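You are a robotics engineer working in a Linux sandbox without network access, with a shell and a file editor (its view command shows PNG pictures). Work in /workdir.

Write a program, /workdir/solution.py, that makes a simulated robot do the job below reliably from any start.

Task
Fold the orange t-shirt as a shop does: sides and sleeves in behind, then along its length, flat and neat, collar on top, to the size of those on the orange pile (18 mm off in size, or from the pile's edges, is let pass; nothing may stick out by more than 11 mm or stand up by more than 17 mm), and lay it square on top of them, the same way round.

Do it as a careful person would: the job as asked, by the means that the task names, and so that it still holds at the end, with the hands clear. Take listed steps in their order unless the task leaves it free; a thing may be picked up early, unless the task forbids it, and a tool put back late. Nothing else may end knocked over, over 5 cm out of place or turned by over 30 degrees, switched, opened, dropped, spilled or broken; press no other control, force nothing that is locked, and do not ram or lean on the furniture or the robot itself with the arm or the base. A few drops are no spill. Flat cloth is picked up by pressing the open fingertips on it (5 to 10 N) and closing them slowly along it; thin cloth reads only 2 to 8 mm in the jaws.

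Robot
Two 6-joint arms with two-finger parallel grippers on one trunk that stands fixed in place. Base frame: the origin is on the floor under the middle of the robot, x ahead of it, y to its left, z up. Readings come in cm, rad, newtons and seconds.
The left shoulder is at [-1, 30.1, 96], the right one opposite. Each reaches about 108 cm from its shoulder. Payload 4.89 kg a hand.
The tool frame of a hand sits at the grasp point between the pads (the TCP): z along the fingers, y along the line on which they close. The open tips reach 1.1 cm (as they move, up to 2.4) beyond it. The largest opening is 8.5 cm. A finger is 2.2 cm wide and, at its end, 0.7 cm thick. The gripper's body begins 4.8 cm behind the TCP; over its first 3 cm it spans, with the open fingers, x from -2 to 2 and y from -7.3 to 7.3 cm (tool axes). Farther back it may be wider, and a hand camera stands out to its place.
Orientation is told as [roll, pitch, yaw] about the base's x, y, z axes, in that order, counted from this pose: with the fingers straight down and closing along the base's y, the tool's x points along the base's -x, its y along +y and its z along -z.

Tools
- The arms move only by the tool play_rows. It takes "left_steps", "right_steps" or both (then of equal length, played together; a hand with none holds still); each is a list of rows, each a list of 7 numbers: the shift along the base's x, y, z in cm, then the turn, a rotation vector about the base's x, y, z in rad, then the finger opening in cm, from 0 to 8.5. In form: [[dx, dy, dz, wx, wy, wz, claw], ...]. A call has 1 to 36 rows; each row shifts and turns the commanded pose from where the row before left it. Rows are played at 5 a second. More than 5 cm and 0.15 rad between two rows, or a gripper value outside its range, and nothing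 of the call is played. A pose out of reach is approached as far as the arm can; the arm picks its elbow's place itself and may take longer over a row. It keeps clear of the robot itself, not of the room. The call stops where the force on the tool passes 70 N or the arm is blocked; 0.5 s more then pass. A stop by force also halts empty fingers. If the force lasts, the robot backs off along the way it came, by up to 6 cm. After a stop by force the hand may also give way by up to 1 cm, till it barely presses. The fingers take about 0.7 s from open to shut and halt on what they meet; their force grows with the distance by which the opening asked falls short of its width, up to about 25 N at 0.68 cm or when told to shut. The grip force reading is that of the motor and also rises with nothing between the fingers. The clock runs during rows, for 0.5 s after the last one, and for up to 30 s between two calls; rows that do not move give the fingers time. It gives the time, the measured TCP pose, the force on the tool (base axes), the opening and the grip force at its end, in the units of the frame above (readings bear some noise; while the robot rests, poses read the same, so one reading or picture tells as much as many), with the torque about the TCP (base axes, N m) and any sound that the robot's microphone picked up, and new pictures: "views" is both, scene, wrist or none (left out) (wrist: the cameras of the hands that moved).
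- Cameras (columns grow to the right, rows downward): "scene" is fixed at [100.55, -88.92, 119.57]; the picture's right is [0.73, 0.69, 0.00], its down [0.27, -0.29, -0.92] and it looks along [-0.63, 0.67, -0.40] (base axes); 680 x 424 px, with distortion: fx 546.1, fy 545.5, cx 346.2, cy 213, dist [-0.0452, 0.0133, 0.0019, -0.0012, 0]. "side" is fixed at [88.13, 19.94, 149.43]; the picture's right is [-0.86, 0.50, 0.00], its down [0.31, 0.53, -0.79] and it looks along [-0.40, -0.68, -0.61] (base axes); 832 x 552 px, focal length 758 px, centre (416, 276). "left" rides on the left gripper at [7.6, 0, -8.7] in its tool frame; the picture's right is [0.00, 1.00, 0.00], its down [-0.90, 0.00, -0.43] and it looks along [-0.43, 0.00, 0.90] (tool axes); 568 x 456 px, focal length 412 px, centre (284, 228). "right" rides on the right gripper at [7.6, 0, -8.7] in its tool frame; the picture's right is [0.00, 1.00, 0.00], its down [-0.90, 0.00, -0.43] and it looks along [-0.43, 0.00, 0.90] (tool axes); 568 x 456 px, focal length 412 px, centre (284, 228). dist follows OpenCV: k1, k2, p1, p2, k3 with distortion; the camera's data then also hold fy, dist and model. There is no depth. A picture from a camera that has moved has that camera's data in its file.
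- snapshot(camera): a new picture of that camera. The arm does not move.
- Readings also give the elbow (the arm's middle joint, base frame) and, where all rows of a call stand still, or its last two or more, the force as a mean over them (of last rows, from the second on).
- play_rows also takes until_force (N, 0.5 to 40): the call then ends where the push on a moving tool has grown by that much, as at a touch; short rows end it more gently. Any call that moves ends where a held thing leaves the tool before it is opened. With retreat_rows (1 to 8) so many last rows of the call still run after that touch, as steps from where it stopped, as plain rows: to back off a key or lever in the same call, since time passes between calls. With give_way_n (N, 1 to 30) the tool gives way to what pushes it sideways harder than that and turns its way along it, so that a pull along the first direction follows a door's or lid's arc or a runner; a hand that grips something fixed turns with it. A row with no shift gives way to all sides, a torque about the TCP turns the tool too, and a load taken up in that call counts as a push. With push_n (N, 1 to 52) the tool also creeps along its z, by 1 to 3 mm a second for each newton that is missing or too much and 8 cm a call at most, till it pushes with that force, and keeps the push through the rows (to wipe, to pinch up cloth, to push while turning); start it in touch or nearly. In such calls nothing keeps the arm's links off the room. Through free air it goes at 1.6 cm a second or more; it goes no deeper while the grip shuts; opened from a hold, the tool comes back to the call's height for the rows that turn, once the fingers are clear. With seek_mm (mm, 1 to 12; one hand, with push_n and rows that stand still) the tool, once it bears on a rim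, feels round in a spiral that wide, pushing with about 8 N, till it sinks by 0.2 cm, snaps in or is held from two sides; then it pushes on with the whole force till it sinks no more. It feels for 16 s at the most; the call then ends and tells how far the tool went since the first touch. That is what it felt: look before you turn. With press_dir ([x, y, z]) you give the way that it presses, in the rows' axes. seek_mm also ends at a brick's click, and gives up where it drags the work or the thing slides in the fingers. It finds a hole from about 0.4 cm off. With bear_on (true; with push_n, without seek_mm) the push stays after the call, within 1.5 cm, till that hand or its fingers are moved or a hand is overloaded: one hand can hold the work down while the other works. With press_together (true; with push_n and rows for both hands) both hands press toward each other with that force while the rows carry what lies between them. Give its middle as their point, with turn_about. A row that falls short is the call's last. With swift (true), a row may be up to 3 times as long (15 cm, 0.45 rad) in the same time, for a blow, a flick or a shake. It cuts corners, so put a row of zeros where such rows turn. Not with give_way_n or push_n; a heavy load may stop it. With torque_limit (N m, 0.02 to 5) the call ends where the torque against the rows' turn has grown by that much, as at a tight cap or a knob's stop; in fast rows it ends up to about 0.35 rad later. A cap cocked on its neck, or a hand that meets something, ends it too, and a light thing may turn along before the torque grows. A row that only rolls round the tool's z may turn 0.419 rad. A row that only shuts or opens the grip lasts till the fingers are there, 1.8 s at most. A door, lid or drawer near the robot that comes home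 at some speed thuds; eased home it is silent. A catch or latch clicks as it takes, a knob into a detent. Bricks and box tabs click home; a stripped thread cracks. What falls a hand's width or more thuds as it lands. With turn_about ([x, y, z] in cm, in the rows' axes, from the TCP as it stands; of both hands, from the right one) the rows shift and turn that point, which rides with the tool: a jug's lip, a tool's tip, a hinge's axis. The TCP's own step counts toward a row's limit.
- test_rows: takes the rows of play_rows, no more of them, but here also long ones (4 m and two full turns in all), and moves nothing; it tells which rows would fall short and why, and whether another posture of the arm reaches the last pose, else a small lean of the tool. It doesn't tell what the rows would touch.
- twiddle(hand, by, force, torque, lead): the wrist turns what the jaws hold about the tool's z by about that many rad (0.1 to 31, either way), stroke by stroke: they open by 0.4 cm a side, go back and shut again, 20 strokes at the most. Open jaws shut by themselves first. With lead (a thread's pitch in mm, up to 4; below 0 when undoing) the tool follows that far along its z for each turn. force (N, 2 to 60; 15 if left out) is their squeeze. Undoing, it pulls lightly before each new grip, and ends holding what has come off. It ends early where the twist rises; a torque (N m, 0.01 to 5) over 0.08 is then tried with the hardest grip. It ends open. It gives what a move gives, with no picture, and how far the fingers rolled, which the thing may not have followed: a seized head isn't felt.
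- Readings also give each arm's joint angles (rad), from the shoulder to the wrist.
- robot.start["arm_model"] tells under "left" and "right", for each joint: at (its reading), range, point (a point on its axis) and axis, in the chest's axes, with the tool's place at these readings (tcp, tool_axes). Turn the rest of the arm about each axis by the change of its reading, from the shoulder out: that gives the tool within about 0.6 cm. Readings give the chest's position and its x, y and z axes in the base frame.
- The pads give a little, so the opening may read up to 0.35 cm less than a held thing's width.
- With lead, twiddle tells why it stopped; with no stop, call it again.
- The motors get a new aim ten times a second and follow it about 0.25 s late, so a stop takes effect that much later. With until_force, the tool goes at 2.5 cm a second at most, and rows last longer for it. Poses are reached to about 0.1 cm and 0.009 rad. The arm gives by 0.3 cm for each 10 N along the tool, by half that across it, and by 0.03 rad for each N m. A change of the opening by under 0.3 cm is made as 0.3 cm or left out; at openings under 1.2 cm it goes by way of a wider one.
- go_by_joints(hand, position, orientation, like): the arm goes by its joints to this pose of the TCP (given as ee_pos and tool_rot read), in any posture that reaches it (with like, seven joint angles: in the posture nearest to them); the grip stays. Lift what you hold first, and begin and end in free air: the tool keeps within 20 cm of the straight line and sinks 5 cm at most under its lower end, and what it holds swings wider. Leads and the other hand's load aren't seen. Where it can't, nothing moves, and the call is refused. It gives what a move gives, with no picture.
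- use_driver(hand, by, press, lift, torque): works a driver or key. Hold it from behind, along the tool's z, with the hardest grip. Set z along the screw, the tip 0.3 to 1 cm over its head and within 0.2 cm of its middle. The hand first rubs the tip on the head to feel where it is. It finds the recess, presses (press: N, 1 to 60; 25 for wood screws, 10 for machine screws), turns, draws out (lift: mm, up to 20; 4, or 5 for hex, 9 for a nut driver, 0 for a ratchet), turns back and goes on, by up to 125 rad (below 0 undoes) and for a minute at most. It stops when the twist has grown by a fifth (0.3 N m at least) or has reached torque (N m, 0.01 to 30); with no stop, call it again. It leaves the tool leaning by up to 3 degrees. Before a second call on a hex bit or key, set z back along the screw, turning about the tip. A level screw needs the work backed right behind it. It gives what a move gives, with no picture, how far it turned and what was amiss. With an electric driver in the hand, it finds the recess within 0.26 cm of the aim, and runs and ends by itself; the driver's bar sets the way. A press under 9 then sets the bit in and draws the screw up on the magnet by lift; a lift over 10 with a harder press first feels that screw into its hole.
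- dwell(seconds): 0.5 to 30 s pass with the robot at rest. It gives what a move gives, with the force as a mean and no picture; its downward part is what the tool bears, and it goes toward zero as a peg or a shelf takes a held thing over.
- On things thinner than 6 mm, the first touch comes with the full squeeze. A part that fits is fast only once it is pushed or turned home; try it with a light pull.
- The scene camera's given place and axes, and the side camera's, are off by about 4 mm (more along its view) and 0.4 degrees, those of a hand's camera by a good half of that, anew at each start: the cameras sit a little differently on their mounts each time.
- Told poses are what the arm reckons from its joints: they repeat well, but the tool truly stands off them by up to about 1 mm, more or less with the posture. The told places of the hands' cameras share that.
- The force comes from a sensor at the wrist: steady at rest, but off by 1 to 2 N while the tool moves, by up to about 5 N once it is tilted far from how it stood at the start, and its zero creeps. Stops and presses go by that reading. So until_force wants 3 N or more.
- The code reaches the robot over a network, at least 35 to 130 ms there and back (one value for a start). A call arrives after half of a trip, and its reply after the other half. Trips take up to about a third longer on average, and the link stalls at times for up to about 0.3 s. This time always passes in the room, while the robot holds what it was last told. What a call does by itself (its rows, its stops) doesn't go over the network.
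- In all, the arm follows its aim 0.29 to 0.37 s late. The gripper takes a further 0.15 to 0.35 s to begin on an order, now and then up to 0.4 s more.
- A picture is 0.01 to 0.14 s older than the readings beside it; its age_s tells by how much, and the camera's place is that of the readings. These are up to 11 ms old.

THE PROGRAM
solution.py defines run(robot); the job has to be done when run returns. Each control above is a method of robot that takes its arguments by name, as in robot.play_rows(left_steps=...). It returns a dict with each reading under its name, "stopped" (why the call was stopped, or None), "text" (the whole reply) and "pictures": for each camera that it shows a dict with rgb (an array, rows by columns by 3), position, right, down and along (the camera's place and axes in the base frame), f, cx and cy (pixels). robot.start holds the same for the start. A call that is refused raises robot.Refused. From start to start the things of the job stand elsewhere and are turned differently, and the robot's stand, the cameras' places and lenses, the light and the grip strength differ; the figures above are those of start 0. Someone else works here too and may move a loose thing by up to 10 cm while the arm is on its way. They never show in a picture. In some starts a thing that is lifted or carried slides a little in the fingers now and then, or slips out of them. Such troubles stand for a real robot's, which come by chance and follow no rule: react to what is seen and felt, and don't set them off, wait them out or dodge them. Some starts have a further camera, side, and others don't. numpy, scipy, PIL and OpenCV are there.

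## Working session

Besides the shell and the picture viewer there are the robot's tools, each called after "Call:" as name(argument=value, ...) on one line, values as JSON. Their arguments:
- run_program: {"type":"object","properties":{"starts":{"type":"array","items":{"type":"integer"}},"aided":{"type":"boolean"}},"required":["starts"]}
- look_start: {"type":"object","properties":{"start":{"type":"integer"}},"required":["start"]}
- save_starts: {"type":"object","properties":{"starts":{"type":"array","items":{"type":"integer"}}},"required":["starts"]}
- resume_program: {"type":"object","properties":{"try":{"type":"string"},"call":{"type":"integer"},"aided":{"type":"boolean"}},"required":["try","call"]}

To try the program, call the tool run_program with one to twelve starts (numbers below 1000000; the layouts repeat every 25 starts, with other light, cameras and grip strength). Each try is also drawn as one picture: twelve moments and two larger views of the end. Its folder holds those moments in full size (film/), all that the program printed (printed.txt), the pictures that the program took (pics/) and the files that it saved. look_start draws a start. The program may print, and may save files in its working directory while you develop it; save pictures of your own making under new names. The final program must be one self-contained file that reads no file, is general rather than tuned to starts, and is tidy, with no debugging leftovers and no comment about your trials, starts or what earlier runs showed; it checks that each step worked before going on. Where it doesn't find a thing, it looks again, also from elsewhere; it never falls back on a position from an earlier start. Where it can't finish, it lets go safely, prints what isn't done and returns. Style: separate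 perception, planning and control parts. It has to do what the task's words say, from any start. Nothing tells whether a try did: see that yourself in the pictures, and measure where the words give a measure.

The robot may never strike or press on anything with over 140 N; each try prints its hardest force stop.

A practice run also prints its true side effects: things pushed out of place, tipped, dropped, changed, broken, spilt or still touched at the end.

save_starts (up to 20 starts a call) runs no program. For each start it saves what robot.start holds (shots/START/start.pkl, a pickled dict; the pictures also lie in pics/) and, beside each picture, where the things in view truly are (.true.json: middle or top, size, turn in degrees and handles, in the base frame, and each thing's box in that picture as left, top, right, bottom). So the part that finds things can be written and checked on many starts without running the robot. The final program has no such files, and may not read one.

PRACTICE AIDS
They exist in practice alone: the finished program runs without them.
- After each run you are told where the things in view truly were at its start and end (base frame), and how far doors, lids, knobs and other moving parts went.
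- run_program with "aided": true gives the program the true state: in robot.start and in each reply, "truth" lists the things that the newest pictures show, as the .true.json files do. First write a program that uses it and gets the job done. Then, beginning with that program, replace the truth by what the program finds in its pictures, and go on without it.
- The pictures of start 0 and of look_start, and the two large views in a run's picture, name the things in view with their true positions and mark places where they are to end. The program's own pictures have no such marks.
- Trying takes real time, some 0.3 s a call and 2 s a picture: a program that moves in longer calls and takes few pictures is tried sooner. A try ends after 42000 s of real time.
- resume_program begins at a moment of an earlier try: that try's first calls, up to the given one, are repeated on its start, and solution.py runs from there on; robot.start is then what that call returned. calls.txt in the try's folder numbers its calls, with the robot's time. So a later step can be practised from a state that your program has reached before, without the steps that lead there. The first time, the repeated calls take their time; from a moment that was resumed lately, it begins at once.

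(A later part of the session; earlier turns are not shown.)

```bash
cd /workdir && cat dev/c_control.py dev/d_job.py
```

```text
# ---------------------------------------------------------------- control
ROWS_PER_CALL, USUAL_TABLE_HEIGHT = 36, 74.0


def tip_length(opening):
    """How far the fingertips reach beyond the TCP at an opening."""
    return TIP_LENGTH - (5.72 - np.sqrt(5.72 ** 2 - (opening / 2 - 0.49) ** 2))


def rows_through(poses, openings):
    """The rows that lead through poses given as (place of the shut fingertips, yaw, tilt)."""
    places = [tip - TIP_LENGTH * finger_direction(tilt) for tip, _, tilt in poses]
    turns = [attitude(yaw, tilt) for _, yaw, tilt in poses]
    return [[*(q - p), *(b * a.inv()).as_rotvec(), opening]
            for p, q, a, b, opening in zip(places, places[1:], turns, turns[1:], openings)]


class Arms:
    """Moves the two hands and keeps the newest readings."""

    def __init__(self, robot):
        self.robot = robot
        self.reading = dict(robot.start)
        self.grip = {h: 0.0 if self.reading[h + "_grip_force"] > 8 else min(self.opening(h), WIDE_OPEN) for h in HANDS}
        self.yaw = {h: self.reading[h + "_tool_rot"][2] for h in HANDS}

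    def position(self, hand):
        return np.array(self.reading[hand + "_ee_pos"], float)

    def turn(self, hand):
        return Rotation.from_euler("xyz", self.reading[hand + "_tool_rot"])

    def tip(self, hand):
        return self.position(hand) + TIP_LENGTH * self.turn(hand).apply(-UP)

    def force(self, hand):
        return np.array(self.reading[hand + "_contact_force"], float)

    def opening(self, hand):
        return float(self.reading[hand + "_opening"])

    def holds(self, hand):
        return self.grip[hand] == 0 and self.opening(hand) > 0.08

    def play(self, rows, **options):
        """Plays rows, given by hand; returns why they were stopped, or None."""
        count = len(next(iter(rows.values())))
        for first in range(0, count, ROWS_PER_CALL):
            steps = {h + "_steps": np.asarray(r, float)[first:first + ROWS_PER_CALL].tolist() for h, r in rows.items()}
            try:
                reply = self.robot.play_rows(**steps, **options)
            except self.robot.Refused as refusal:
                raise Mishap(f"a motion was refused: {refusal}") from refusal
            self.reading.update(reply)
            for hand in rows:
                played = np.array(steps[hand + "_steps"])
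                expected = self.yaw[hand] + played[:, 5].sum()
                self.grip[hand], self.yaw[hand] = played[-1, 6], expected + wrap(self.present_yaw(hand) - expected)
            if reply["stopped"]:
                return reply["stopped"]
        return None

    def present_yaw(self, hand):
        _, _, z, w = self.turn(hand).as_quat()
        return 2 * np.arctan2(z, w)

    def present_tilt(self, hand):
        swing = (self.turn(hand) * attitude(-self.present_yaw(hand))).as_rotvec()
        return np.array([-swing[1], swing[0]])

    def rows_along(self, routes, speed):
        """Rows that take hands together through lists of (tip, yaw, tilt), easing in and out."""
        stops = {h: [[*self.tip(h), self.yaw[h], *self.present_tilt(h)]] for h in routes}
        for waypoint in zip(*routes.values()):
            tips = [tip for tip, _, _ in waypoint]
            for hand, (tip, yaw, tilt) in zip(routes, waypoint):
                stops[hand].append([*tip, yaw, *easy_tilt(hand, tip, tilt + splay(tip, tips))[0]])
        stops = {h: np.array(s) for h, s in stops.items()}
        legs = np.array([np.diff(s, axis=0) for s in stops.values()])
        spans = np.maximum(np.linalg.norm(legs[..., :3], axis=-1) / (speed / 5), np.linalg.norm(legs[..., 3:], axis=-1) / 0.135)
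        marks = np.concatenate([[0], np.cumsum(spans.max(0) + 1e-3)])
        pace = np.ones(int(np.ceil(marks[-1] + 1)))
        pace[[0, -1]] = 0.5
        times = np.concatenate([[0], np.cumsum(pace)]) * marks[-1] / pace.sum()
        rows = {}
        for hand, table in stops.items():
            states = np.transpose([np.interp(times, marks, column) for column in table.T])
            rows[hand] = rows_through([(s[:3], s[3], s[4:]) for s in states], itertools.repeat(self.grip[hand]))
        return rows

    def travel(self, routes, speed=22.0):
        """Follows routes to their ends."""
        for _ in range(3):
            stopped = self.play(self.rows_along(routes, speed))
            if stopped:
                raise Mishap(stopped)
            if max(distance(self.tip(h), route[-1][0]) for h, route in routes.items()) < 1.0:
                return
            routes = {h: route[-1:] for h, route in routes.items()}
        if max(distance(self.tip(h), route[-1][0]) for h, route in routes.items()) > 5.0:
            raise Mishap("a place is out of reach")

    def picture(self, hand):
        return self.robot.snapshot(camera=hand)["pictures"][hand]


class Hands:
    """The things that the hands do."""

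    def __init__(self, arms):
        self.arms, self.table_z = arms, USUAL_TABLE_HEIGHT
        self.lanes = {"left": max(arms.tip("left")[1], 20), "right": arms.tip("right")[1]}

    def raised(self, hand, height=16.0):
        tip = self.arms.tip(hand)
        return at_height(tip, max(tip[2], self.table_z + height)), self.arms.yaw[hand], self.arms.present_tilt(hand)

    def make_way(self, *hands):
        """Takes idle hands up and out of the way."""
        rest = {"left": (44, self.lanes["left"] + 18), "right": (44, self.lanes["right"] - 8)}
        if hands:
            self.arms.travel({h: [self.raised(h), (at_height(rest[h], self.table_z + 42), 0.0, NO_TILT)] for h in hands})

    def photograph(self, places, aim):
        """Pictures from hands held at places, or as near as they reach, and turned toward the line x = aim."""
        routes = {}
        for hand, place in places.items():
            self.arms.grip[hand] = WIDE_OPEN
            tip = np.array(place, float)
            while True:
                pitch = 0.445 - np.arctan2(aim - tip[0] + 4, tip[2] + 12 - self.table_z)
                if reach_margin(hand, tip, np.array([-pitch, 0])) > 2.2 or tip[0] < 38:
                    break
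                tip -= (1.0, 0.0, 0.2)
            routes[hand] = [self.raised(hand), (tip, 0.0, np.array([-pitch, 0]))]
        self.arms.travel(routes)
        return [self.arms.picture(hand) for hand in places]

    def feel(self, hand, xy):
        """The level of what lies at a place, by a light touch."""
        arms = self.arms
        arms.grip[hand] = 3.0
        arms.travel({hand: [(at_height(xy, self.table_z + height), 0.0, NO_TILT) for height in (22, 10)]})
        touched = arms.play({hand: [[0, 0, -0.5, 0, 0, 0, 3.0]] * ROWS_PER_CALL}, until_force=4.0)
        z = arms.tip(hand)[2] + TIP_LENGTH - tip_length(3.0)
        arms.travel({hand: [self.raised(hand, 30)]})
        if not touched:
            raise Mishap("the table can't be felt")
        return z

    def pinch_poses(self, hand, grasp, yaw, lean, openings):
        """The tool's (tip, yaw, tilt) at each opening while the pinning finger stays in its place."""
        poses, support = [], self.table_z + grasp.level
        for opening in openings:
            dip = np.array(grasp.sweep) * min(grasp.dip / max(opening, 0.9), 0.3)
            tilt = easy_tilt(hand, at_height(grasp.xy, support + 4), lean + dip)[0]
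            closing = attitude(yaw, tilt).apply((0, 1, 0))
            sweep = closing * np.sign(closing[:2] @ grasp.sweep)
            middle = at_height(grasp.xy, support + grasp.thickness) - sweep * opening / 2
            if not poses:
                rise = max(support + 0.1 + abs(closing[2]) * opening / 2 - middle[2], 0)
            poses.append((middle + rise * UP + finger_direction(tilt) * (TIP_LENGTH - tip_length(opening)), yaw, tilt))
        return poses

    def pinch(self, grasps, yaws):
        """Presses the open fingertips on the cloth and shuts them."""
        arms, routes, rows = self.arms, {}, {}
        force = max(g.force for g in grasps.values())
        steps = int(np.ceil((max(g.opening for g in grasps.values()) - 1.4) / 1.65))
        for hand, grasp in grasps.items():
            arms.grip[hand] = grasp.opening
            lean = splay(grasp.xy, [g.xy for g in grasps.values()])
            openings = [*np.linspace(grasp.opening, 1.4, steps + 1), 0, 0]
            poses = self.pinch_poses(hand, grasp, yaws[hand], lean, np.maximum(openings, grasp.thickness))
            tip, yaw, tilt = poses[0]
            routes[hand] = [(tip + height * UP, yaw, tilt - lean) for height in (14, 3.5)]
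            rows[hand] = np.array(rows_through(poses, openings[1:]))
            rows[hand][:-1, 2] += 0.02
        arms.travel(routes)
        arms.play({h: [[0, 0, -0.5, 0, 0, 0, g.opening]] * 7 for h, g in grasps.items()}, until_force=force)
        for _ in range(4):
            arms.play({h: [[0, 0, 0, 0, 0, 0, g.opening]] * 3 for h, g in grasps.items()}, push_n=force)
            if min(arms.force(hand)[2] for hand in grasps) > force / 2:
                break
        arms.play(rows)
        if not all(arms.holds(hand) for hand in grasps):
            raise EmptyPinch("a pinch caught nothing")

    def stretch(self, slack):
        """Parts the hands till the cloth between them is taut, by `slack` at most; returns each one's shift."""
        arms = self.arms
        line = (arms.tip("left") - arms.tip("right"))[:2]
        across, steps = at_height(unit(line), 0), int(np.ceil(slack))
        if steps > 1 and arms.play({h: [[*(SIDE[h] * across * slack / steps / 2), 0, 0, 0, 0]] * steps for h in HANDS}, until_force=3.5):
            slack = max(distance(arms.tip("left"), arms.tip("right")) - np.linalg.norm(line) - 1.2, 0.5)
        return {hand: SIDE[hand] * across * slack / 2 for hand in HANDS}

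    def follow(self, routes, speed):
        """Carries the cloth along routes and checks that it is still held."""
        self.arms.travel({hand: [(tip, yaw, NO_TILT) for tip, yaw in route] for hand, route in routes.items()}, speed)
        if not all(self.arms.holds(hand) for hand in routes):
            raise Mishap("the shirt slipped out")

    def let_go(self, hands, release):
        """Opens the fingers, lifting a leaning hand so that its lower finger doesn't dig in, and rises."""
        arms, way = self.arms, at_height(release.way, 0)
        steps, rows = int(np.ceil(release.opening / 1.4)), {}
        for hand in hands:
            rise = max(abs(arms.turn(hand).apply((0, 1, 0))[2]) * release.opening / 2 - 0.3, 0.06)
            step = (way * release.shift + rise * UP) / steps
            rows[hand] = [[*step, 0, 0, 0, release.opening * (i + 1) / steps] for i in range(steps)]
        arms.play(rows)
        exit_path = ((0.8, 0.1), (1.0, 1.0), (1.1, 4), (1.1, 9))
        routes = {hand: [(arms.tip(hand) + share * release.stroke * way + rise * UP, arms.yaw[hand], NO_TILT)
                         for share, rise in exit_path] for hand in hands}
        arms.play(arms.rows_along(routes, 8))

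    def perform(self, move):
        """Carries a planned move out."""
        self.make_way(*(hand for hand in HANDS if hand not in move.grasps))
        self.pinch(move.grasps, move.yaws)
        if move.lift:
            self.follow(move.lift, move.lift_speed)
        shifts = self.stretch(move.slack) if move.slack else dict.fromkeys(HANDS, 0.0)
        self.follow({hand: [(tip + shifts[hand], yaw) for tip, yaw in route] for hand, route in move.lay.items()}, move.lay_speed)
        self.let_go(list(move.grasps), move.release)

    def put_down(self, place):
        """Lets go of whatever is still held; from higher up it is first brought low over a free place."""
        arms = self.arms
        empty = [hand for hand in HANDS if arms.grip[hand] == 0 and not arms.holds(hand)]
        holding = [hand for hand in HANDS if arms.holds(hand)]
        if empty:
            self.let_go(empty, Release(opening=5.0))
        if holding and max(arms.tip(hand)[2] for hand in holding) > self.table_z + 14:
            self.make_way(*empty)
            shift = at_height(place - np.mean([arms.tip(hand)[:2] for hand in holding], 0), 0)
            tips = {hand: arms.tip(hand) + shift for hand in holding}
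            routes = {hand: [(at_height(tip, z), arms.yaw[hand], NO_TILT) for z in (tip[2], self.table_z + 8)] for hand, tip in tips.items()}
            arms.play(arms.rows_along(routes, 18))
        if holding:
            self.let_go(holding, Release(opening=5.0))


# ---------------------------------------------------------------- the job
ATTEMPTS, SPREADING_MOVES = 6, 14


class Job:
    """Looks, plans and acts in turn, and checks what each step has brought."""

    def __init__(self, robot):
        self.arms = Arms(robot)
        self.hands = Hands(self.arms)
        self.table = self.pile = self.pile_top = self.cloth = None
        self.leeway, self.on_pile = 1.0, False

    def demand(self, flaws):
        worst = max(flaws, key=flaws.get)
        if flaws[worst] > self.leeway:
            raise Mishap(worst)

    def overview(self, shift=0.0):
        z = self.hands.table_z
        places = {hand: (42, y + shift, z + 55) for hand, y in self.hands.lanes.items()}
        return TopView(self.hands.photograph(places, 48) + self.hands.photograph(places, 76), z + 0.5)

    def survey(self):
        """Finds the table, the pile and the heaped shirt."""
        for shift in (0, -9, 9):
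            view = self.overview(shift)
            blobs = sorted(view.blobs()[:2], key=pile_likeness)
            if len(blobs) == 2 and pile_likeness(blobs[1]) > 0.85:
                break
        else:
            raise Mishap("the shirt and the pile can't be made out")
        heap = points_of(blobs[0]).mean(0)
        near, far, left = table_bounds(view, heap)
        near = near or points_of(view.seen)[:, 0].min() + 8
        self.table = Table(self.hands.table_z, near, far or near + 70, left or self.hands.lanes["left"] + 40)
        self.table.z = self.hands.table_z = self.hands.feel("left", bare_spot(view, self.table, ARM_BASE["left"] + (45, -15)))
        self.pile = box_round(blobs[1])
        self.pile_top = self.hands.feel("right", self.pile.frame.origin)
        self.find_pile()
        self.look(heap)

    def relief(self, frame, lowest):
        x, y = frame.origin
        places = [(x - 4, y + 10), (x - 13, y + 3), (x - 4, y - 6)]
        pictures = [self.hands.photograph({"right": at_height(place, self.table.z + 40)}, x + 6)[0] for place in places]
        return Relief(pictures, frame, lowest - 1, lowest + 9)

    def view_pile(self, z):
        """The view from above the pile and the cloth that is nearest to its place."""
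        x, y = middle = self.pile.frame.origin
        view = TopView(self.hands.photograph({"right": (x - 2, y, self.table.z + 40)}, x + 5), z)
        blobs = view.blobs()
        if not blobs:
            raise Mishap("the pile is out of sight")
        return view, min(blobs, key=lambda blob: distance(points_of(blob), middle).min())

    def find_pile(self):
        """Measures the pile anew; returns whether it was seen clear of other cloth."""
        for _ in range(3):
            view, blob = self.view_pile(self.pile_top - 1.2)
            if pile_likeness(blob) < 0.85:
                return False
            before, self.pile = self.pile, folded_shirt_box(view, blob)
            if distance(before.frame.origin, self.pile.frame.origin) < 3:
                break
        return True

    def look(self, middle, height=0.5):
        """Takes the loose shirt in from above."""
        z = self.table.z
        for _ in range(3):
            places = {hand: (middle[0] - 3, SIDE[hand] * max(SIDE[hand] * middle[1] + 15, -8), z + 48) for hand in HANDS}
            view = TopView(self.hands.photograph(places, middle[0] - 6) + self.hands.photograph(places, middle[0] + 10), z + height)
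            if view.misses(self.pile):
                self.hands.make_way("left")
                self.find_pile()
            pile = self.pile.outside(MAP_XY) < 3
            blobs = view.blobs(pile) or self.overview().blobs(pile)
            if not blobs:
                raise Mishap("the shirt is out of sight")
            self.cloth = Cloth(view, blobs[0])
            if view.shows_all_of(blobs[0]):
                return
            middle = self.cloth.middle

    def perform(self, move, height=0.5):
        self.hands.perform(move)
        self.look(move.outcome, height)

    def free_place(self):
        return np.array([self.table.near + 22, self.pile.frame.origin[1] + 48])

    def spread(self):
        """Takes the shirt up and lays it down again till it lies flat, face up."""
        done, failed = [], []
        for _ in range(SPREADING_MOVES):
            if self.cloth.flat_frame and self.cloth.face_up(self.cloth.drapes[0]):
                return
            move = spreading_move(self.cloth, self.table, self.pile, done, failed)
            try:
                self.perform(move)
                done, failed = [*done, move], []
            except Mishap as mishap:
                done, failed = done if isinstance(mishap, EmptyPinch) else [], [*failed, move]
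                self.hands.put_down(self.free_place())
                self.look(self.cloth.middle)
        raise Mishap("the shirt would not lie flat")

    def locate(self, up, low, high):
        """The frame of the shirt, which must be neatly folded in at u = low and u = high."""
        frame = self.cloth.locate(up, low, high)
        self.demand(long_flaws(self.cloth, frame, low, high))
        return frame

    def fold_sides(self):
        """Folds both sides and sleeves in behind, which leaves the shirt face down. Returns its frame."""
        half = self.pile.size[0] / 2 - 0.2
        move, up = crease_move(self.cloth, self.cloth.flat_frame, 2 * half, self.table, self.pile)
        self.perform(move, 0.7)
        folded = np.sign(move.release.way @ normal_of(up))
        frame = self.locate(up, *sorted((folded * half, -folded * np.inf)))
        self.perform(side_fold(self.cloth, frame, -folded * half, self.table), 0.8)
        return self.locate(frame.up, -half, half)

    def fold_length(self, strip):
        """Folds the shirt along its length. Returns its box."""
        length = self.cloth.extent(strip, 1, 1, 0, 8)
        self.perform(length_fold(self.cloth, strip, self.table), 1.2)
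        package = self.cloth.box(-strip.up)
        self.demand(package_flaws(self.cloth, package, self.pile.size, length))
        self.hands.make_way("left")
        self.demand({"it stands up": self.relief(package.frame, self.table.z).hump(package.size) / 1.6})
        return package

    def stack(self, package):
        """Lays the folded shirt on the pile and inspects it there."""
        if not self.find_pile():
            raise Mishap("the pile can't be measured")
        self.on_pile = True
        self.hands.perform(stack_move(self.cloth, package, self.pile, self.pile_top, self.table))
        self.hands.make_way("left")
        relief = self.relief(self.pile.frame, self.pile_top - 3)
        self.demand(stack_flaws(Cloth(*self.view_pile(self.pile_top + 0.5)), relief, self.pile, self.pile_top))

    def start_over(self):
        """Gets the shirt back on the table and finds it."""
        self.hands.put_down(self.free_place())
        if self.on_pile:
            self.hands.make_way("left")
            relief = self.relief(self.pile.frame, self.pile_top - 3)
            spot = relief.spot_above(self.pile_top + 0.6)
            if spot is not None:
                self.hands.perform(unstack_move(spot[:2], spot[2] - 1.5 - self.table.z, self.table, self.pile))
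            self.on_pile = False
        self.look(self.free_place())

    def do(self):
        """Returns what is not done, or None."""
        undone = None
        for attempt in range(ATTEMPTS):
            self.leeway = 1 + 0.12 * attempt
            try:
                if self.cloth:
                    self.start_over()
                else:
                    self.survey()
                self.spread()
                self.stack(self.fold_length(self.fold_sides()))
                return None
            except Mishap as mishap:
                undone = str(mishap)
                print(f"Attempt {attempt + 1} fell short: {undone}.")
        return undone

    def finish(self):
        """Leaves the hands empty and clear."""
        with contextlib.suppress(Mishap):
            if self.cloth:
                self.hands.put_down(self.free_place())
            self.hands.make_way(*HANDS)


def run(robot):
    job = Job(robot)
    undone = job.do()
    job.finish()
    print(f"The shirt is not folded on the pile as asked: {undone}." if undone else "The shirt lies folded on the pile.")
```

```bash
cd /workdir && cat dev/x_debug.py dev/f_full.py build.sh; cat tools/tops.py
```

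```text
import time


class Spy:
    """Development wrapper: logs every call."""
    def __init__(s, robot):
        s.r = robot; s.start = robot.start; s.t0 = time.time(); s.n = 0; s.truth = robot.start.get('truth'); s.Refused = robot.Refused; s.k = 0
        s.f = open('log.txt', 'w')
    def note(s, *a):
        print(*a, file=s.f, flush=True)
    def __getattr__(s, name):
        def call(**k):
            res = getattr(s.r, name)(**k); s.n += 1
            if res.get('truth'): s.truth = res['truth']
            if name == 'snapshot': s.note(f"#{s.n} snap {k['camera']}")
            elif name == 'test_rows': s.note(f"#{s.n} test", res['text'][:200])
            elif 'clock' in res:
                hs = [h for h in HANDS if h + '_steps' in k] or HANDS
                opts = {a: b for a, b in k.items() if not a.endswith('_steps')}
                s.note(f"#{s.n} [{time.time()-s.t0:.0f}s] t={res['clock']} n={len(k.get(hs[0]+'_steps',[]))}", opts or '', res['stopped'] or '',
                       *[f"{h[0].upper()}{np.round(res[h+'_ee_pos'],1).tolist()} {np.round(res[h+'_tool_rot'],2).tolist()} F{res[h+'_contact_force']} o{res[h+'_opening']} g{res[h+'_grip_force']}".replace(', ', ',') for h in hs],
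                       *[l for l in res['text'].split('\n') if 'short' in l or 'sound' in l])
            return res
        return call
    def shirt(s):
        return next((t for t in s.truth or [] if t['name'] == 'orange t-shirt'), None)
    def show(s, view, name, marks=(), lines=(), mask=None):
        im = np.ascontiguousarray(view.rgb[..., ::-1])
        s.k += 1
        cv2.imwrite(f'raw{s.k:02d}_{name}.png', im)
        t = s.shirt()
        if t:
            for p, l in zip(t['own_corners'] + [t['neck']], ['H', 'h', 'S', 's', 'N']):
                cv2.circle(im, s.px(p), 2, (255, 0, 0), -1); cv2.putText(im, l, s.px(p), 0, .45, (255, 0, 0), 1)
            s.note('  truth', s.k, name, {a: t[a] for a in ('own_corners', 'neck', 'top_z', 'lies_open', 'corners')})
        s.last = (f'top{s.k:02d}_{name}.png', im)
        s.add(marks, lines)
    def px(s, p):
        return tuple(int(round(float(c))) for c in xy_to_cell(np.asarray(p)[:2])[::-1])
    def add(s, marks=(), lines=(), colour=(255, 255, 0)):
        name, im = s.last
        for p in marks: cv2.circle(im, s.px(p), 4, (0, 255, 0), 1)
        for l in lines: cv2.polylines(im, [np.array([s.px(p) for p in l])], False, colour, 1)
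        cv2.imwrite(name, im)


def dense(P, n=12):
    return np.vstack([a + (b - a) * np.linspace(0, 1, n)[:, None] for a, b in zip(P, np.roll(P, -1, 0))])


def spy(robot):
    global SPY
    SPY = Spy(robot); SPY.step = 'survey'; SPY.piles = None; SPY.view = None

    def hook(cls, name, before=None, after=None):
        old = getattr(cls, name)
        def new(self, *a, **k):
            if before: before(self, *a, **k)
            r = old(self, *a, **k)
            if after: after(self, r, *a, **k)
            return r
        setattr(cls, name, new)

    def viewed(v, *a, **k):
        SPY.view = v
        piles = [(t['centre'][:2], t['yaw']) for t in SPY.truth or [] if t['name'].startswith('folded')]
        if piles and piles != SPY.piles: SPY.note('  TRUEPILE', piles); SPY.piles = piles

    def looked(j, r, *a, **k):
        spreading = SPY.step in ('ends', 'cuffs', 'side', 'hem')
        if spreading:
            flat, cr = j.cloth.drapes; d = flat if flat.match > cr[0].match - .02 else cr[0]
        SPY.show(SPY.view, SPY.step.replace(' ', ''), lines=[d.place(dense(OUTLINE))] if spreading else [])
        SPY.note('  LOOK', SPY.k, SPY.step, 'area', round(j.cloth.mask.sum() * CELL ** 2), *(('flat', round(flat.match, 3), 'creased', round(cr[0].match, 3), 'face_up', j.cloth.face_up(d), 'FLAT' if j.cloth.flat_frame else '') if spreading else ()))

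    def moving(h, move):
        SPY.step = move.name
        SPY.note('MOVE', move.name, {n: (g.xy.round(1).tolist(), move.lay[n][-1][0].round(1).tolist()) for n, g in move.grasps.items()}, 'way', np.round(move.release.way, 2), 'slack', round(move.slack, 1))
        if hasattr(SPY, 'last'):
            SPY.add(lines=[np.array([g.xy + normal_of(g.ridge) * g.opening / 2, g.xy - normal_of(g.ridge) * g.opening / 2, g.xy, g.xy + g.ridge]) - np.array(g.sweep) * g.opening / 2 for g in move.grasps.values()], colour=(0, 255, 0))

    def locating(j, up, low, high):
        c = j.cloth; f = c.locate(up, low, high)
        SPY.note('  LOCATE', f.origin.round(1), round(np.degrees(angle_of(f.up)), 1), 'match', round(c.match(f, low, high), 3))
        for sg in (1, -1): SPY.note('    side', sg, c.profile(f, 0, sg, range(2, 45, 4)).round(1).tolist())
        for sg in (1, -1): SPY.note('    end', sg, c.profile(f, 1, sg, range(-9, 10, 3)).round(1).tolist())
        SPY.add(lines=[f.world(np.clip(dense(OUTLINE), (low, -9), (high, 99)))])

    def relieved(j, r, frame, lowest):
        SPY.rk = SPY.__dict__.get('rk', 0) + 1
        paint = cv2.applyColorMap(np.clip((r.z - r.top() + 2.5) / 4.5 * 255, 0, 255).astype(np.uint8), cv2.COLORMAP_TURBO) * r.known[..., None]
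        rgb = r.laid([np.asarray(p['rgb']) for p in r.pictures], np.where(r.known, r.z, r.top() - 1))[1][..., ::-1]
        cv2.imwrite(f'relief{SPY.rk:02d}_{SPY.step.replace(" ", "")}.png', np.hstack([a.swapaxes(0, 1)[::-1, ::-1] for a in (rgb, paint)]))
        SPY.note('  RELIEF', SPY.rk, 'top', round(r.top(), 2), 'hump', round(r.hump(j.pile.size), 2), 'known', round(r.known.sum() * r.STEP ** 2), 'true top', (SPY.shirt() or {}).get('top_z'))

    def piled(j, r, z):
        if SPY.step == 'stack':
            pile = j.pile
            SPY.show(r[0], 'placed', lines=[pile.frame.world(np.array([(1, 1), (1, -1), (-1, -1), (-1, 1), (1, 1)]) * pile.size / 2)])
            report_box(Cloth(*r), pile)
            t = SPY.shirt()
            if t: SPY.note('  TRUE corners in pile frame', pile.frame.local(np.array(t['corners'])[:, :2]).round(1).tolist(), 'neck', pile.frame.local(t['neck'][:2]).round(1), t['neck'][2], 'top', t['top_z'])

    def failing(h, place):
        import sys
        SPY.note('PUTDOWN', sys.exc_info()[1])

    hook(TopView, '__init__', after=viewed)
    hook(Job, 'locate', before=locating); hook(Job, 'look', after=looked); hook(Job, 'relief', after=relieved); hook(Job, 'view_pile', after=piled)
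    hook(Job, 'demand', before=lambda j, flaws: SPY.note('  DEMAND', j.leeway, {k: round(float(v), 2) for k, v in flaws.items()}))
    hook(Job, 'find_pile', after=lambda j, r: SPY.note('  PILE', r, j.pile.frame.origin.round(1), round(np.degrees(angle_of(j.pile.frame.up)) - 90, 1), j.pile.size.round(1), 'top', round(j.pile_top, 2), j.table))
    hook(Cloth, 'box', after=lambda c, b, up: report_box(c, b))
    hook(Hands, 'perform', before=moving); hook(Hands, 'put_down', before=failing)
    return SPY


def report_box(c, b):
    f = b.frame
    SPY.note('  BOX', f.origin.round(1), round(np.degrees(angle_of(f.up)), 1), b.size.round(1))
    for sg in (1, -1): SPY.note('    side', sg, c.profile(f, 0, sg, range(-10, 11, 2)).round(1).tolist())
    for sg in (1, -1): SPY.note('    end', sg, c.profile(f, 1, sg, range(-9, 10, 3)).round(1).tolist())


plain_run = run


ATTEMPTS = 2


def run(robot):
    robot = spy(robot)
    old = Job.demand
    def demand(j, flaws):
        j.leeway = 1.6
        old(j, flaws)
    Job.demand = demand
    plain_run(robot)
#!/bin/sh
cd /workdir
cat dev/a_geom.py dev/b_percep.py dev/b2_shape.py dev/p_plan.py dev/c_control.py dev/d_job.py "$@" > solution.py
python3 -m py_compile solution.py
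import sys; sys.path.insert(0,'tools')
from vz import *
# usage: tops.py pattern cols height runs...
pat,cols,h=sys.argv[1],int(sys.argv[2]),int(sys.argv[3]); ims=[]
for r in sys.argv[4:]:
    fs=sorted(f for p in pat.split(',') for f in glob.glob(f'{r}/{p}.png'))
    row=[]
    for f in fs:
        im=cv2.imread(f)[...,::-1]
        if im.shape[:2]==(448,832):
            r_,g_=im[...,0].astype(int),im[...,1].astype(int); m=(r_-g_>0.25*(r_+g_))&(r_>40)
            n,lab,st,ce=cv2.connectedComponentsWithStats(m.astype(np.uint8))
            ok=[i for i in range(1,n) if st[i,4]>2500]
            c=int(min(ce[i,0] for i in ok)) if ok else 400
            c=int(np.clip(c-170,0,832-340)); im=im[80:440,c:c+340]
        row.append(label(im,os.path.basename(r.rstrip('/')).split('_')[1][5:]+' '+os.path.basename(f)[3:-4]))
    ims+=row
    if len(sys.argv)>5 and len(fs)>1: ims+=[np.zeros((360,340,3),np.uint8)]*(-len(row)%cols)
save('view/m.jpg',tile(ims,cols,h))
```

```bash
cd /workdir && for s in 146 129 127; do echo "=== $s"; grep -v '^#' runs/035_start$s/log.txt | grep -v '^  truth' | cut -c1-260; done
```

```text
=== 146
  TRUEPILE [([65.3, -46.0], -98.0), ([66.3, -46.4], -100.0)]
  PILE True [ 65.5 -46.3] -97.6 [20.9 23.4] top 78.04 Table(z=np.float64(74.04988646743939), near=np.float64(30.75), far=np.float64(102.25), left=np.float64(54.75))
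  LOOK 1 survey area 306
MOVE string {'left': ([56.8, -0.1], [53.2, -19.3, 75.3])} way [ 0. -1.] slack 0.0
  LOOK 2 string area 535
MOVE ends {'left': ([43.8, 14.8], [40.8, 14.9, 75.3]), 'right': ([53.1, -22.9], [40.7, -23.5, 75.3])} way [-1.  0.] slack 17.7
  LOOK 3 ends area 1095 flat 0.718 creased 0.889 face_up None 
MOVE hem {'left': ([70.1, 2.8], [88.6, 7.3, 75.3]), 'right': ([58.1, -26.5], [77.9, -21.9, 75.3])} way [ 0.94 -0.34] slack 0.5
  LOOK 4 hem area 1473 flat 0.875 creased 0.955 face_up False FLAT
MOVE hem {'left': ([56.7, 19.8], [88.3, 6.5, 75.3]), 'right': ([39.2, -4.4], [78.2, -21.1, 75.3])} way [ 0.94 -0.34] slack 2.2
  LOOK 5 hem area 1698 flat 0.944 creased 0.947 face_up True FLAT
MOVE crease {'left': ([40.9, -5.6], [58.9, 36.6, 75.3]), 'right': ([80.8, -18.1], [82.6, 2.8, 75.3])} way [0.82 0.57] slack 2.5
  LOOK 6 crease area 1385
  LOCATE [77.4 -3.5] 126.3 match 0.916
    side 1 [17.1, 17.1, 17.1, 17.2, 17.2, 17.3, 17.5, 23.3, 26.2, 26.5, 20.5]
    side -1 [-10.2, -10.3, -10.1, -10.2, -10.3, -10.3, -10.2, -10.2, -10.3, -10.4, -10.4]
    end 1 [47.2, 48.1, 47.7, 47.0, 47.3, 47.9, 46.7]
    end -1 [-0.4, -0.2, -0.1, -0.0, 0.0, 0.0, 0.1]
  DEMAND 1.6 {'the outline is wrong': 0.56, 'the hem is crooked': 0.3, 'the right fold is crooked': 0.11, 'the left side is uneven': 0.11}
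MOVE side fold {'left': ([36.4, 11.1], [59.1, 27.7, 75.5]), 'right': ([64.1, -11.0], [71.9, -5.2, 75.5])} way [0.81 0.59] slack 0.0
  LOOK 7 side fold area 942
  LOCATE [77.4 -3.5] 125.9 match 0.934
    side 1 [10.1, 10.1, 10.1, 10.1, 10.1, 10.1, 10.1, 9.9, 9.8, 9.6, 9.2]
    side -1 [-9.9, -10.1, -10.1, -10.0, -10.1, -10.0, -9.9, -9.8, -9.8, -9.9, -9.9]
    end 1 [47.0, 47.9, 47.8, 47.1, 47.1, 47.9, 46.3]
    end -1 [-0.3, 0.0, 0.0, 0.0, -0.0, -0.2, -0.5]
  DEMAND 1.6 {'the outline is wrong': 0.44, 'the hem is crooked': 0.35, 'the right fold is crooked': 0.36, 'the left fold is crooked': 0.82}
MOVE length fold {'left': ([58.0, 37.0], [81.9, 3.9, 76.2]), 'right': ([45.5, 27.8], [69.4, -5.1, 76.2])} way [ 0.59 -0.81] slack 0.0
  LOOK 8 length fold area 470
  BOX [71.1  5.3] -53.9 [20.5 24. ]
    side 1 [10.2, 10.3, 10.2, 10.2, 10.2, 10.2, 10.3, 10.3, 10.2, 10.2, 9.1]
    side -1 [-10.3, -10.3, -10.2, -10.3, -10.3, -10.3, -10.3, -10.3, -10.1, -10.2, -10.2]
    end 1 [11.5, 11.2, 11.1, 11.0, 12.0, 11.1, 11.0]
    end -1 [-11.4, -11.7, -11.8, -12.0, -12.0, -11.8, -11.7]
  DEMAND 1.6 {'the size is wrong': 0.34, 'the shoulders miss the hem': 0.28, 'a side is crooked': 0.1, "the front isn't on top": 0.16}
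  RELIEF 1 top 76.35 hump 1.0 known 338 true top 78.0
  DEMAND 1.6 {'it stands up': 0.62}
  PILE True [ 65.5 -46.4] -96.5 [20.8 23.5] top 78.04 Table(z=np.float64(74.04988646743939), near=np.float64(30.75), far=np.float64(102.25), left=np.float64(54.75))
MOVE stack {'left': ([81.7, 4.8], [73.8, -39.1, 80.2]), 'right': ([68.6, -5.3], [71.9, -55.5, 80.2])} way [ 0.99 -0.11] slack 0.0
  RELIEF 2 top 80.44 hump 1.3 known 353 true top 82.1
  TRUEPILE [([65.4, -46.0], -98.0), ([66.3, -46.4], -100.0)]
  BOX [ 65.5 -46.4] -6.5 [20.8 23.5]
    side 1 [9.7, 9.8, 9.9, 9.8, 9.8, 10.0, 10.0, 10.0, 10.0, 9.9, 9.9]
    side -1 [-11.3, -11.1, -10.9, -10.9, -10.7, -10.6, -10.6, -10.6, -10.7, -10.5, -10.3]
    end 1 [11.6, 12.3, 11.7, 11.6, 12.3, 12.7, 11.6]
    end -1 [-11.1, -11.4, -11.5, -11.5, -11.3, -11.0, -10.8]
  TRUE corners in pile frame [[-10.7, -11.1], [-9.6, 10.5], [9.5, 10.3], [9.3, -10.6]] neck [-0.8 10.8] 79.4 top 82.1
  DEMAND 1.6 {'it sticks out': 0.71, 'it leaves the pile bare': 0.04, 'it stands up': 0.81, "the front isn't on top": 0.15}
PUTDOWN None
=== 129
  TRUEPILE [([49.5, -38.6], -85.0), ([50.7, -37.8], -88.0)]
  PILE True [ 49.4 -38.7] -85.2 [20.8 23.3] top 77.87 Table(z=np.float64(74.1199104673234), near=np.float64(21.25), far=np.float64(92.25), left=np.float64(59.25))
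  LOOK 1 survey area 293
MOVE string {'left': ([49.1, 2.2], [56.2, -8.7, 75.4])} way [ 0. -1.] slack 0.0
  LOOK 2 string area 460
MOVE string {'left': ([52.5, 14.6], [56.2, -8.7, 75.4])} way [ 0. -1.] slack 0.0
  LOOK 3 string area 642
MOVE ends {'left': ([45.9, 31.7], [36.2, 33.8, 75.4]), 'right': ([58.4, -9.9], [36.2, -9.2, 75.4])} way [-1.  0.] slack 13.0
  LOOK 4 ends area 1264 flat 0.799 creased 0.919 face_up True 
MOVE cuffs {'left': ([32.7, 32.8], [36.2, 33.2, 75.4]), 'right': ([66.9, -1.5], [36.2, -14.7, 75.4])} way [-1.  0.] slack 2.6
  LOOK 5 cuffs area 1245 flat 0.752 creased 0.951 face_up None 
MOVE hem {'left': ([66.2, 23.1], [68.7, 35.0, 75.4]), 'right': ([67.7, -6.6], [78.8, 7.6, 75.4])} way [0.94 0.34] slack 2.3
  LOOK 6 hem area 1665 flat 0.915 creased 0.93 face_up False FLAT
MOVE hem {'left': ([67.4, 35.8], [28.5, 11.8, 75.4]), 'right': ([79.4, 6.7], [39.0, -17.2, 75.4])} way [-0.94 -0.34] slack 0.6
  LOOK 7 hem area 1625 flat 0.928 creased 0.947 face_up True FLAT
MOVE crease {'left': ([75.1, -1.1], [31.2, 20.8, 75.4]), 'right': ([36.3, -14.0], [51.3, -14.2, 75.4])} way [-0.87 -0.5 ] slack 2.5
  LOOK 8 crease area 1331
  LOCATE [ 60.1 -12.3] 120.0 match 0.929
    side 1 [10.0, 10.0, 10.2, 10.3, 10.2, 10.2, 10.2, 10.1, 10.2, 10.3, 10.3]
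    side -1 [-15.7, -16.0, -16.2, -16.2, -16.5, -16.7, -17.1, -22.7, -25.9, -24.3, -19.2]
    end 1 [46.3, 47.9, 46.8, 46.3, 47.1, 47.6, 46.2]
    end -1 [0.0, 0.0, 0.1, 0.0, -0.0, -0.2, -0.4]
  DEMAND 1.6 {'the outline is wrong': 0.47, 'the hem is crooked': 0.19, 'the right side is uneven': 0.51, 'the left fold is crooked': 0.2}
MOVE side fold {'left': ([62.9, 29.8], [39.9, 16.6, 75.6]), 'right': ([71.1, -4.1], [65.1, -7.5, 75.6])} way [-0.87 -0.5 ] slack 0.0
  LOOK 9 side fold area 959
  LOCATE [ 60.3 -12.2] 120.5 match 0.951
    side 1 [10.0, 10.3, 10.5, 10.6, 10.6, 10.3, 10.3, 10.0, 10.0, 9.9, 9.8]
    side -1 [-10.6, -10.6, -10.6, -10.6, -10.5, -10.3, -10.3, -10.1, -10.0, -9.9, -9.9]
    end 1 [46.2, 47.8, 46.5, 46.3, 46.9, 47.3, 45.8]
    end -1 [-0.4, -0.2, 0.1, 0.0, 0.0, -0.1, -0.1]
  DEMAND 1.6 {'the outline is wrong': 0.32, 'the hem is crooked': 0.32, 'the right fold is crooked': 0.38, 'the left fold is crooked': 0.3}
MOVE length fold {'left': ([45.1, 29.5], [65.6, -5.3, 76.3]), 'right': ([31.4, 21.1], [51.6, -13.2, 76.3])} way [ 0.51 -0.86] slack 0.0
  LOOK 10 length fold area 489
  BOX [55.2 -2.9] -59.9 [21.6 24. ]
    side 1 [10.6, 10.8, 10.8, 10.8, 10.8, 10.9, 10.8, 10.8, 10.5, 10.7, 10.7]
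    side -1 [-10.7, -10.7, -10.7, -10.8, -10.9, -10.9, -10.8, -10.7, -10.8, -10.8, -10.6]
    end 1 [11.0, 12.0, 10.9, 11.0, 10.9, 11.0, 11.2]
    end -1 [-11.1, -11.3, -11.6, -11.9, -11.9, -11.8, -11.5]
  DEMAND 1.6 {'the size is wrong': 0.5, 'the shoulders miss the hem': 0.45, 'a side is crooked': 0.16, "the front isn't on top": 0.16}
  RELIEF 1 top 75.72 hump 1.1 known 368 true top 77.6
  DEMAND 1.6 {'it stands up': 0.69}
  PILE True [ 49.4 -38.7] -85.6 [20.9 23.2] top 77.87 Table(z=np.float64(74.1199104673234), near=np.float64(21.25), far=np.float64(92.25), left=np.float64(59.25))
MOVE stack {'left': ([66.2, -4.4], [55.9, -29.4, 80.1]), 'right': ([50.8, -13.0], [57.2, -47.0, 80.1])} way [1.   0.08] slack 0.0
  RELIEF 2 top 79.87 hump 1.5 known 367 true top 82.1
  BOX [ 49.4 -38.7] 4.4 [20.9 23.2]
    side 1 [10.8, 10.9, 10.8, 11.1, 11.0, 11.1, 10.9, 11.0, 10.9, 11.0, 10.8]
    side -1 [-11.8, -11.7, -11.6, -11.4, -11.3, -11.1, -11.0, -10.8, -10.8, -10.9, -10.6]
    end 1 [11.8, 12.7, 11.1, 10.7, 10.9, 11.1, 11.1]
    end -1 [-11.1, -11.4, -11.7, -11.7, -11.7, -11.7, -11.5]
  TRUE corners in pile frame [[10.3, -11.6], [-11.4, -11.1], [-9.8, 10.8], [10.8, 10.1]] neck [-0.3 10.1] 79.8 top 82.1
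  DEMAND 1.6 {'it sticks out': 0.85, 'it leaves the pile bare': 0.0, 'it stands up': 0.94, "the front isn't on top": 0.16}
PUTDOWN None
=== 127
  TRUEPILE [([55.5, -30.7], -73.0), ([56.5, -29.4], -75.0)]
  PILE True [ 55.5 -31.1] -72.4 [21.  23.4] top 78.12 Table(z=np.float64(74.03988046744588), near=np.float64(21.0), far=np.float64(92.0), left=np.float64(69.5))
  LOOK 1 survey area 296
MOVE string {'left': ([42.2, 21.5], [43.5, 49.9, 75.3])} way [0. 1.] slack 0.0
  LOOK 2 string area 607
MOVE ends {'left': ([43.3, 49.4], [36.0, 35.8, 75.3]), 'right': ([43.3, 11.1], [36.0, -2.0, 75.3])} way [-1.  0.] slack 18.3
  LOOK 3 ends area 1016 flat 0.649 creased 0.915 face_up None 
MOVE hem {'left': ([57.8, 34.2], [68.6, 39.4, 75.3]), 'right': ([59.5, 5.0], [78.4, 12.4, 75.3])} way [0.94 0.34] slack 2.8
  LOOK 4 hem area 1686 flat 0.92 creased 0.931 face_up False FLAT
MOVE hem {'left': ([67.2, 39.8], [43.6, 42.1, 75.3]), 'right': ([78.4, 11.1], [28.4, 15.8, 75.3])} way [-0.87  0.5 ] slack 1.2
  LOOK 5 hem area 1664 flat 0.924 creased 0.937 face_up True FLAT
MOVE crease {'left': ([29.3, 19.7], [73.8, 8.4, 75.3]), 'right': ([69.6, 2.2], [38.2, -16.5, 75.3])} way [ 0.57 -0.82] slack 2.5
  LOOK 6 crease area 1325
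  LOCATE [69.4 16. ] -144.0 match 0.94
    side 1 [10.1, 10.3, 10.3, 10.4, 10.4, 10.4, 10.2, 10.0, 9.8, 9.8, 9.8]
    side -1 [-16.1, -16.7, -16.8, -16.8, -16.9, -16.8, -17.1, -22.7, -25.4, -24.5, -18.1]
    end 1 [45.7, 46.7, 46.5, 46.3, 46.9, 47.7, 47.1]
    end -1 [0.1, 0.1, 0.0, 0.0, -0.0, -0.1, -0.7]
  DEMAND 1.6 {'the outline is wrong': 0.4, 'the hem is crooked': 0.51, 'the right side is uneven': 0.29, 'the left fold is crooked': 0.39}
MOVE side fold {'left': ([59.4, 26.2], [64.0, 19.9, 75.5]), 'right': ([26.8, 14.1], [42.4, -7.3, 75.5])} way [ 0.59 -0.81] slack 0.0
  LOOK 7 side fold area 972
  LOCATE [69.  16.6] -142.9 match 0.937
    side 1 [10.7, 10.6, 10.9, 10.9, 10.9, 10.8, 10.6, 10.2, 10.0, 9.8, 9.8]
    side -1 [-10.2, -10.4, -11.0, -11.2, -11.0, -10.8, -10.6, -10.3, -10.1, -10.3, -9.6]
    end 1 [45.4, 46.6, 46.3, 46.2, 46.9, 47.8, 47.1]
    end -1 [-0.3, -0.2, -0.1, 0.0, 0.1, 0.1, 0.1]
  DEMAND 1.6 {'the outline is wrong': 0.42, 'the hem is crooked': 0.26, 'the right fold is crooked': 0.65, 'the left fold is crooked': 0.51}
MOVE length fold {'left': ([30.3, -3.0], [61.0, 20.3, 76.2]), 'right': ([38.4, -16.5], [71.7, 8.7, 76.2])} way [0.8 0.6] slack 0.0
  LOOK 8 length fold area 501
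  BOX [60.1 10. ] 34.7 [22.4 23.4]
    side 1 [10.8, 10.7, 11.0, 11.3, 11.3, 11.2, 11.2, 11.2, 11.0, 10.5, 10.5]
    side -1 [-11.1, -11.2, -11.2, -11.2, -11.2, -11.2, -11.2, -11.1, -11.1, -11.1, -10.8]
    end 1 [11.3, 11.6, 11.5, 11.4, 11.5, 11.5, 11.6]
    end -1 [-10.6, -10.9, -11.2, -11.5, -11.5, -11.5, -11.6]
  DEMAND 1.6 {'the size is wrong': 0.88, 'the shoulders miss the hem': -0.01, 'a side is crooked': 0.62, "the front isn't on top": 0.16}
  RELIEF 1 top 76.24 hump 1.5 known 374 true top 78.4
  DEMAND 1.6 {'it stands up': 0.94}
  PILE True [ 55.5 -31.1] -72.4 [21.  23.4] top 78.12 Table(z=np.float64(74.03988046744588), near=np.float64(21.0), far=np.float64(92.0), left=np.float64(69.5))
MOVE stack {'left': ([60.8, 21.6], [59.9, -20.1, 80.3]), 'right': ([70.9, 6.3], [65.4, -37.6, 80.3])} way [0.95 0.3 ] slack 0.0
  RELIEF 2 top 81.02 hump 3.0 known 385 true top 84.4
  BOX [ 55.5 -31.1] 17.6 [21.  23.4]
    side 1 [10.5, 10.7, 10.5, 10.5, 10.6, 10.6, 10.5, 10.4, 10.4, 10.7, 10.7]
    side -1 [-10.9, -11.1, -11.0, -11.1, -11.2, -11.3, -11.3, -11.4, -11.4, -11.5, -11.3]
    end 1 [11.2, 11.3, 11.2, 11.1, 11.1, 12.2, 11.3]
    end -1 [-11.7, -11.6, -6.9, -9.9, -9.8, -10.8, -10.2]
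  TRUE corners in pile frame [[10.7, -9.5], [-9.8, -10.9], [-10.9, 10.0], [10.9, 10.0]] neck [6.1 2.4] 81.9 top 84.4
  DEMAND 1.6 {'it sticks out': 0.61, 'it leaves the pile bare': 0.06, 'it stands up': 1.87, "the front isn't on top": 0.3}
PUTDOWN None
  RELIEF 3 top 80.92 hump 3.1 known 386 true top 84.4
MOVE string {'right': ([54.7, -28.5], [36.0, 43.9, 75.3])} way [-0.3   0.96] slack 0.0
  LOOK 10 string area 501
MOVE string {'left': ([40.0, 48.9], [48.5, 55.9, 75.3])} way [0. 1.] slack 0.0
  LOOK 11 string area 581
MOVE ends {'left': ([48.0, 55.4], [36.0, 39.2, 75.3]), 'right': ([46.8, 10.3], [36.0, -5.4, 75.3])} way [-1.  0.] slack 11.4
  LOOK 12 ends area 1042 flat 0.712 creased 0.937 face_up None 
MOVE hem {'left': ([58.3, 5.8], [68.7, 38.9, 75.3]), 'right': ([34.2, -8.9], [78.3, 12.8, 75.3])} way [0.94 0.34] slack 3.7
  LOOK 13 hem area 1528 flat 0.901 creased 0.926 face_up False FLAT
MOVE hem {'left': ([67.9, 37.7], [43.1, 41.1, 75.3]), 'right': ([78.9, 11.1], [28.9, 16.6, 75.3])} way [-0.87  0.5 ] slack 3.2
  LOOK 14 hem area 1626 flat 0.919 creased 0.941 face_up True FLAT
MOVE crease {'left': ([28.7, 24.2], [72.4, 7.4, 75.3]), 'right': ([59.9, -1.7], [39.6, -15.6, 75.3])} way [ 0.57 -0.82] slack 2.5
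  LOOK 15 crease area 1337
  LOCATE [69.8 14.9] -146.7 match 0.942
    side 1 [10.5, 11.0, 10.4, 10.3, 10.2, 10.2, 10.2, 10.3, 10.3, 10.4, 10.5]
    side -1 [-15.5, -16.1, -16.6, -17.2, -17.4, -17.5, -21.7, -25.0, -27.4, -23.4, -17.2]
    end 1 [45.3, 46.9, 45.3, 45.2, 45.8, 46.1, 44.6]
    end -1 [-0.2, -0.0, -0.1, 0.1, 0.1, -0.4, -0.6]
  DEMAND 1.6 {'the outline is wrong': 0.38, 'the hem is crooked': 0.37, 'the right side is uneven': 0.55, 'the left fold is crooked': 0.53}
MOVE side fold {'left': ([62.0, 25.7], [65.3, 20.7, 75.5]), 'right': ([27.8, 16.7], [43.5, -7.2, 75.5])} way [ 0.55 -0.84] slack 0.0
  LOOK 16 side fold area 968
  LOCATE [70.2 15.4] -146.8 match 0.953
    side 1 [9.5, 11.2, 10.7, 10.6, 10.5, 10.5, 10.5, 10.6, 10.5, 10.6, 10.5]
    side -1 [-10.4, -10.7, -10.8, -10.7, -10.8, -10.6, -10.6, -10.5, -10.4, -10.5, -9.8]
    end 1 [45.4, 47.3, 45.8, 45.6, 46.2, 46.6, 45.1]
    end -1 [-0.5, -0.2, -0.3, 0.0, 0.6, 0.6, 0.4]
  DEMAND 1.6 {'the outline is wrong': 0.31, 'the hem is crooked': 0.48, 'the right fold is crooked': 0.41, 'the left fold is crooked': 0.66}
MOVE length fold {'left': ([29.9, -0.7], [62.9, 20.8, 76.2]), 'right': ([39.8, -14.9], [71.9, 6.1, 76.2])} way [0.84 0.55] slack 0.0
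  LOOK 17 length fold area 491
  BOX [60.9  9.5] 29.8 [22.2 23.1]
    side 1 [10.7, 10.9, 11.0, 10.8, 11.0, 11.0, 11.0, 11.2, 11.6, 11.6, 11.8]
    side -1 [-10.9, -11.0, -11.0, -11.0, -11.0, -11.0, -11.3, -11.4, -11.2, -11.0, -10.1]
    end 1 [10.5, 11.1, 10.8, 11.1, 11.3, 11.5, 10.8]
    end -1 [-10.5, -10.9, -11.1, -11.4, -11.4, -11.5, -11.5]
  DEMAND 1.6 {'the size is wrong': 0.71, 'the shoulders miss the hem': -0.01, 'a side is crooked': 0.53, "the front isn't on top": 0.18}
  RELIEF 4 top 76.54 hump 1.0 known 364 true top 77.6
  DEMAND 1.6 {'it stands up': 0.62}
  PILE True [ 55.6 -31.2] -72.2 [20.9 23.4] top 78.12 Table(z=np.float64(74.03988046744588), near=np.float64(21.0), far=np.float64(92.0), left=np.float64(69.5))
MOVE stack {'left': ([61.8, 20.5], [59.1, -20.5, 80.3]), 'right': ([70.6, 4.6], [64.6, -37.8, 80.3])} way [0.95 0.31] slack 0.0
  RELIEF 5 top 80.32 hump 1.7 known 373 true top 82.4
  BOX [ 55.6 -31.2] 17.8 [20.9 23.4]
    side 1 [9.3, 10.0, 10.1, 10.1, 10.2, 10.3, 10.5, 11.1, 11.1, 11.7, 10.6]
    side -1 [-12.0, -12.4, -12.1, -11.8, -11.6, -11.3, -11.1, -11.3, -11.4, -11.0, -11.0]
    end 1 [12.1, 12.6, 11.2, 10.9, 11.3, 12.1, 11.4]
    end -1 [-10.7, -11.2, -11.4, -11.5, -11.7, -11.9, -12.0]
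  TRUE corners in pile frame [[9.0, -12.1], [-11.9, -9.4], [-9.7, 10.6], [11.8, 8.5]] neck [ 1.1 10.7] 79.3 top 82.4
  DEMAND 1.6 {'it sticks out': 1.26, 'it leaves the pile bare': 0.02, 'it stands up': 1.06, "the front isn't on top": 0.17}
PUTDOWN None
```

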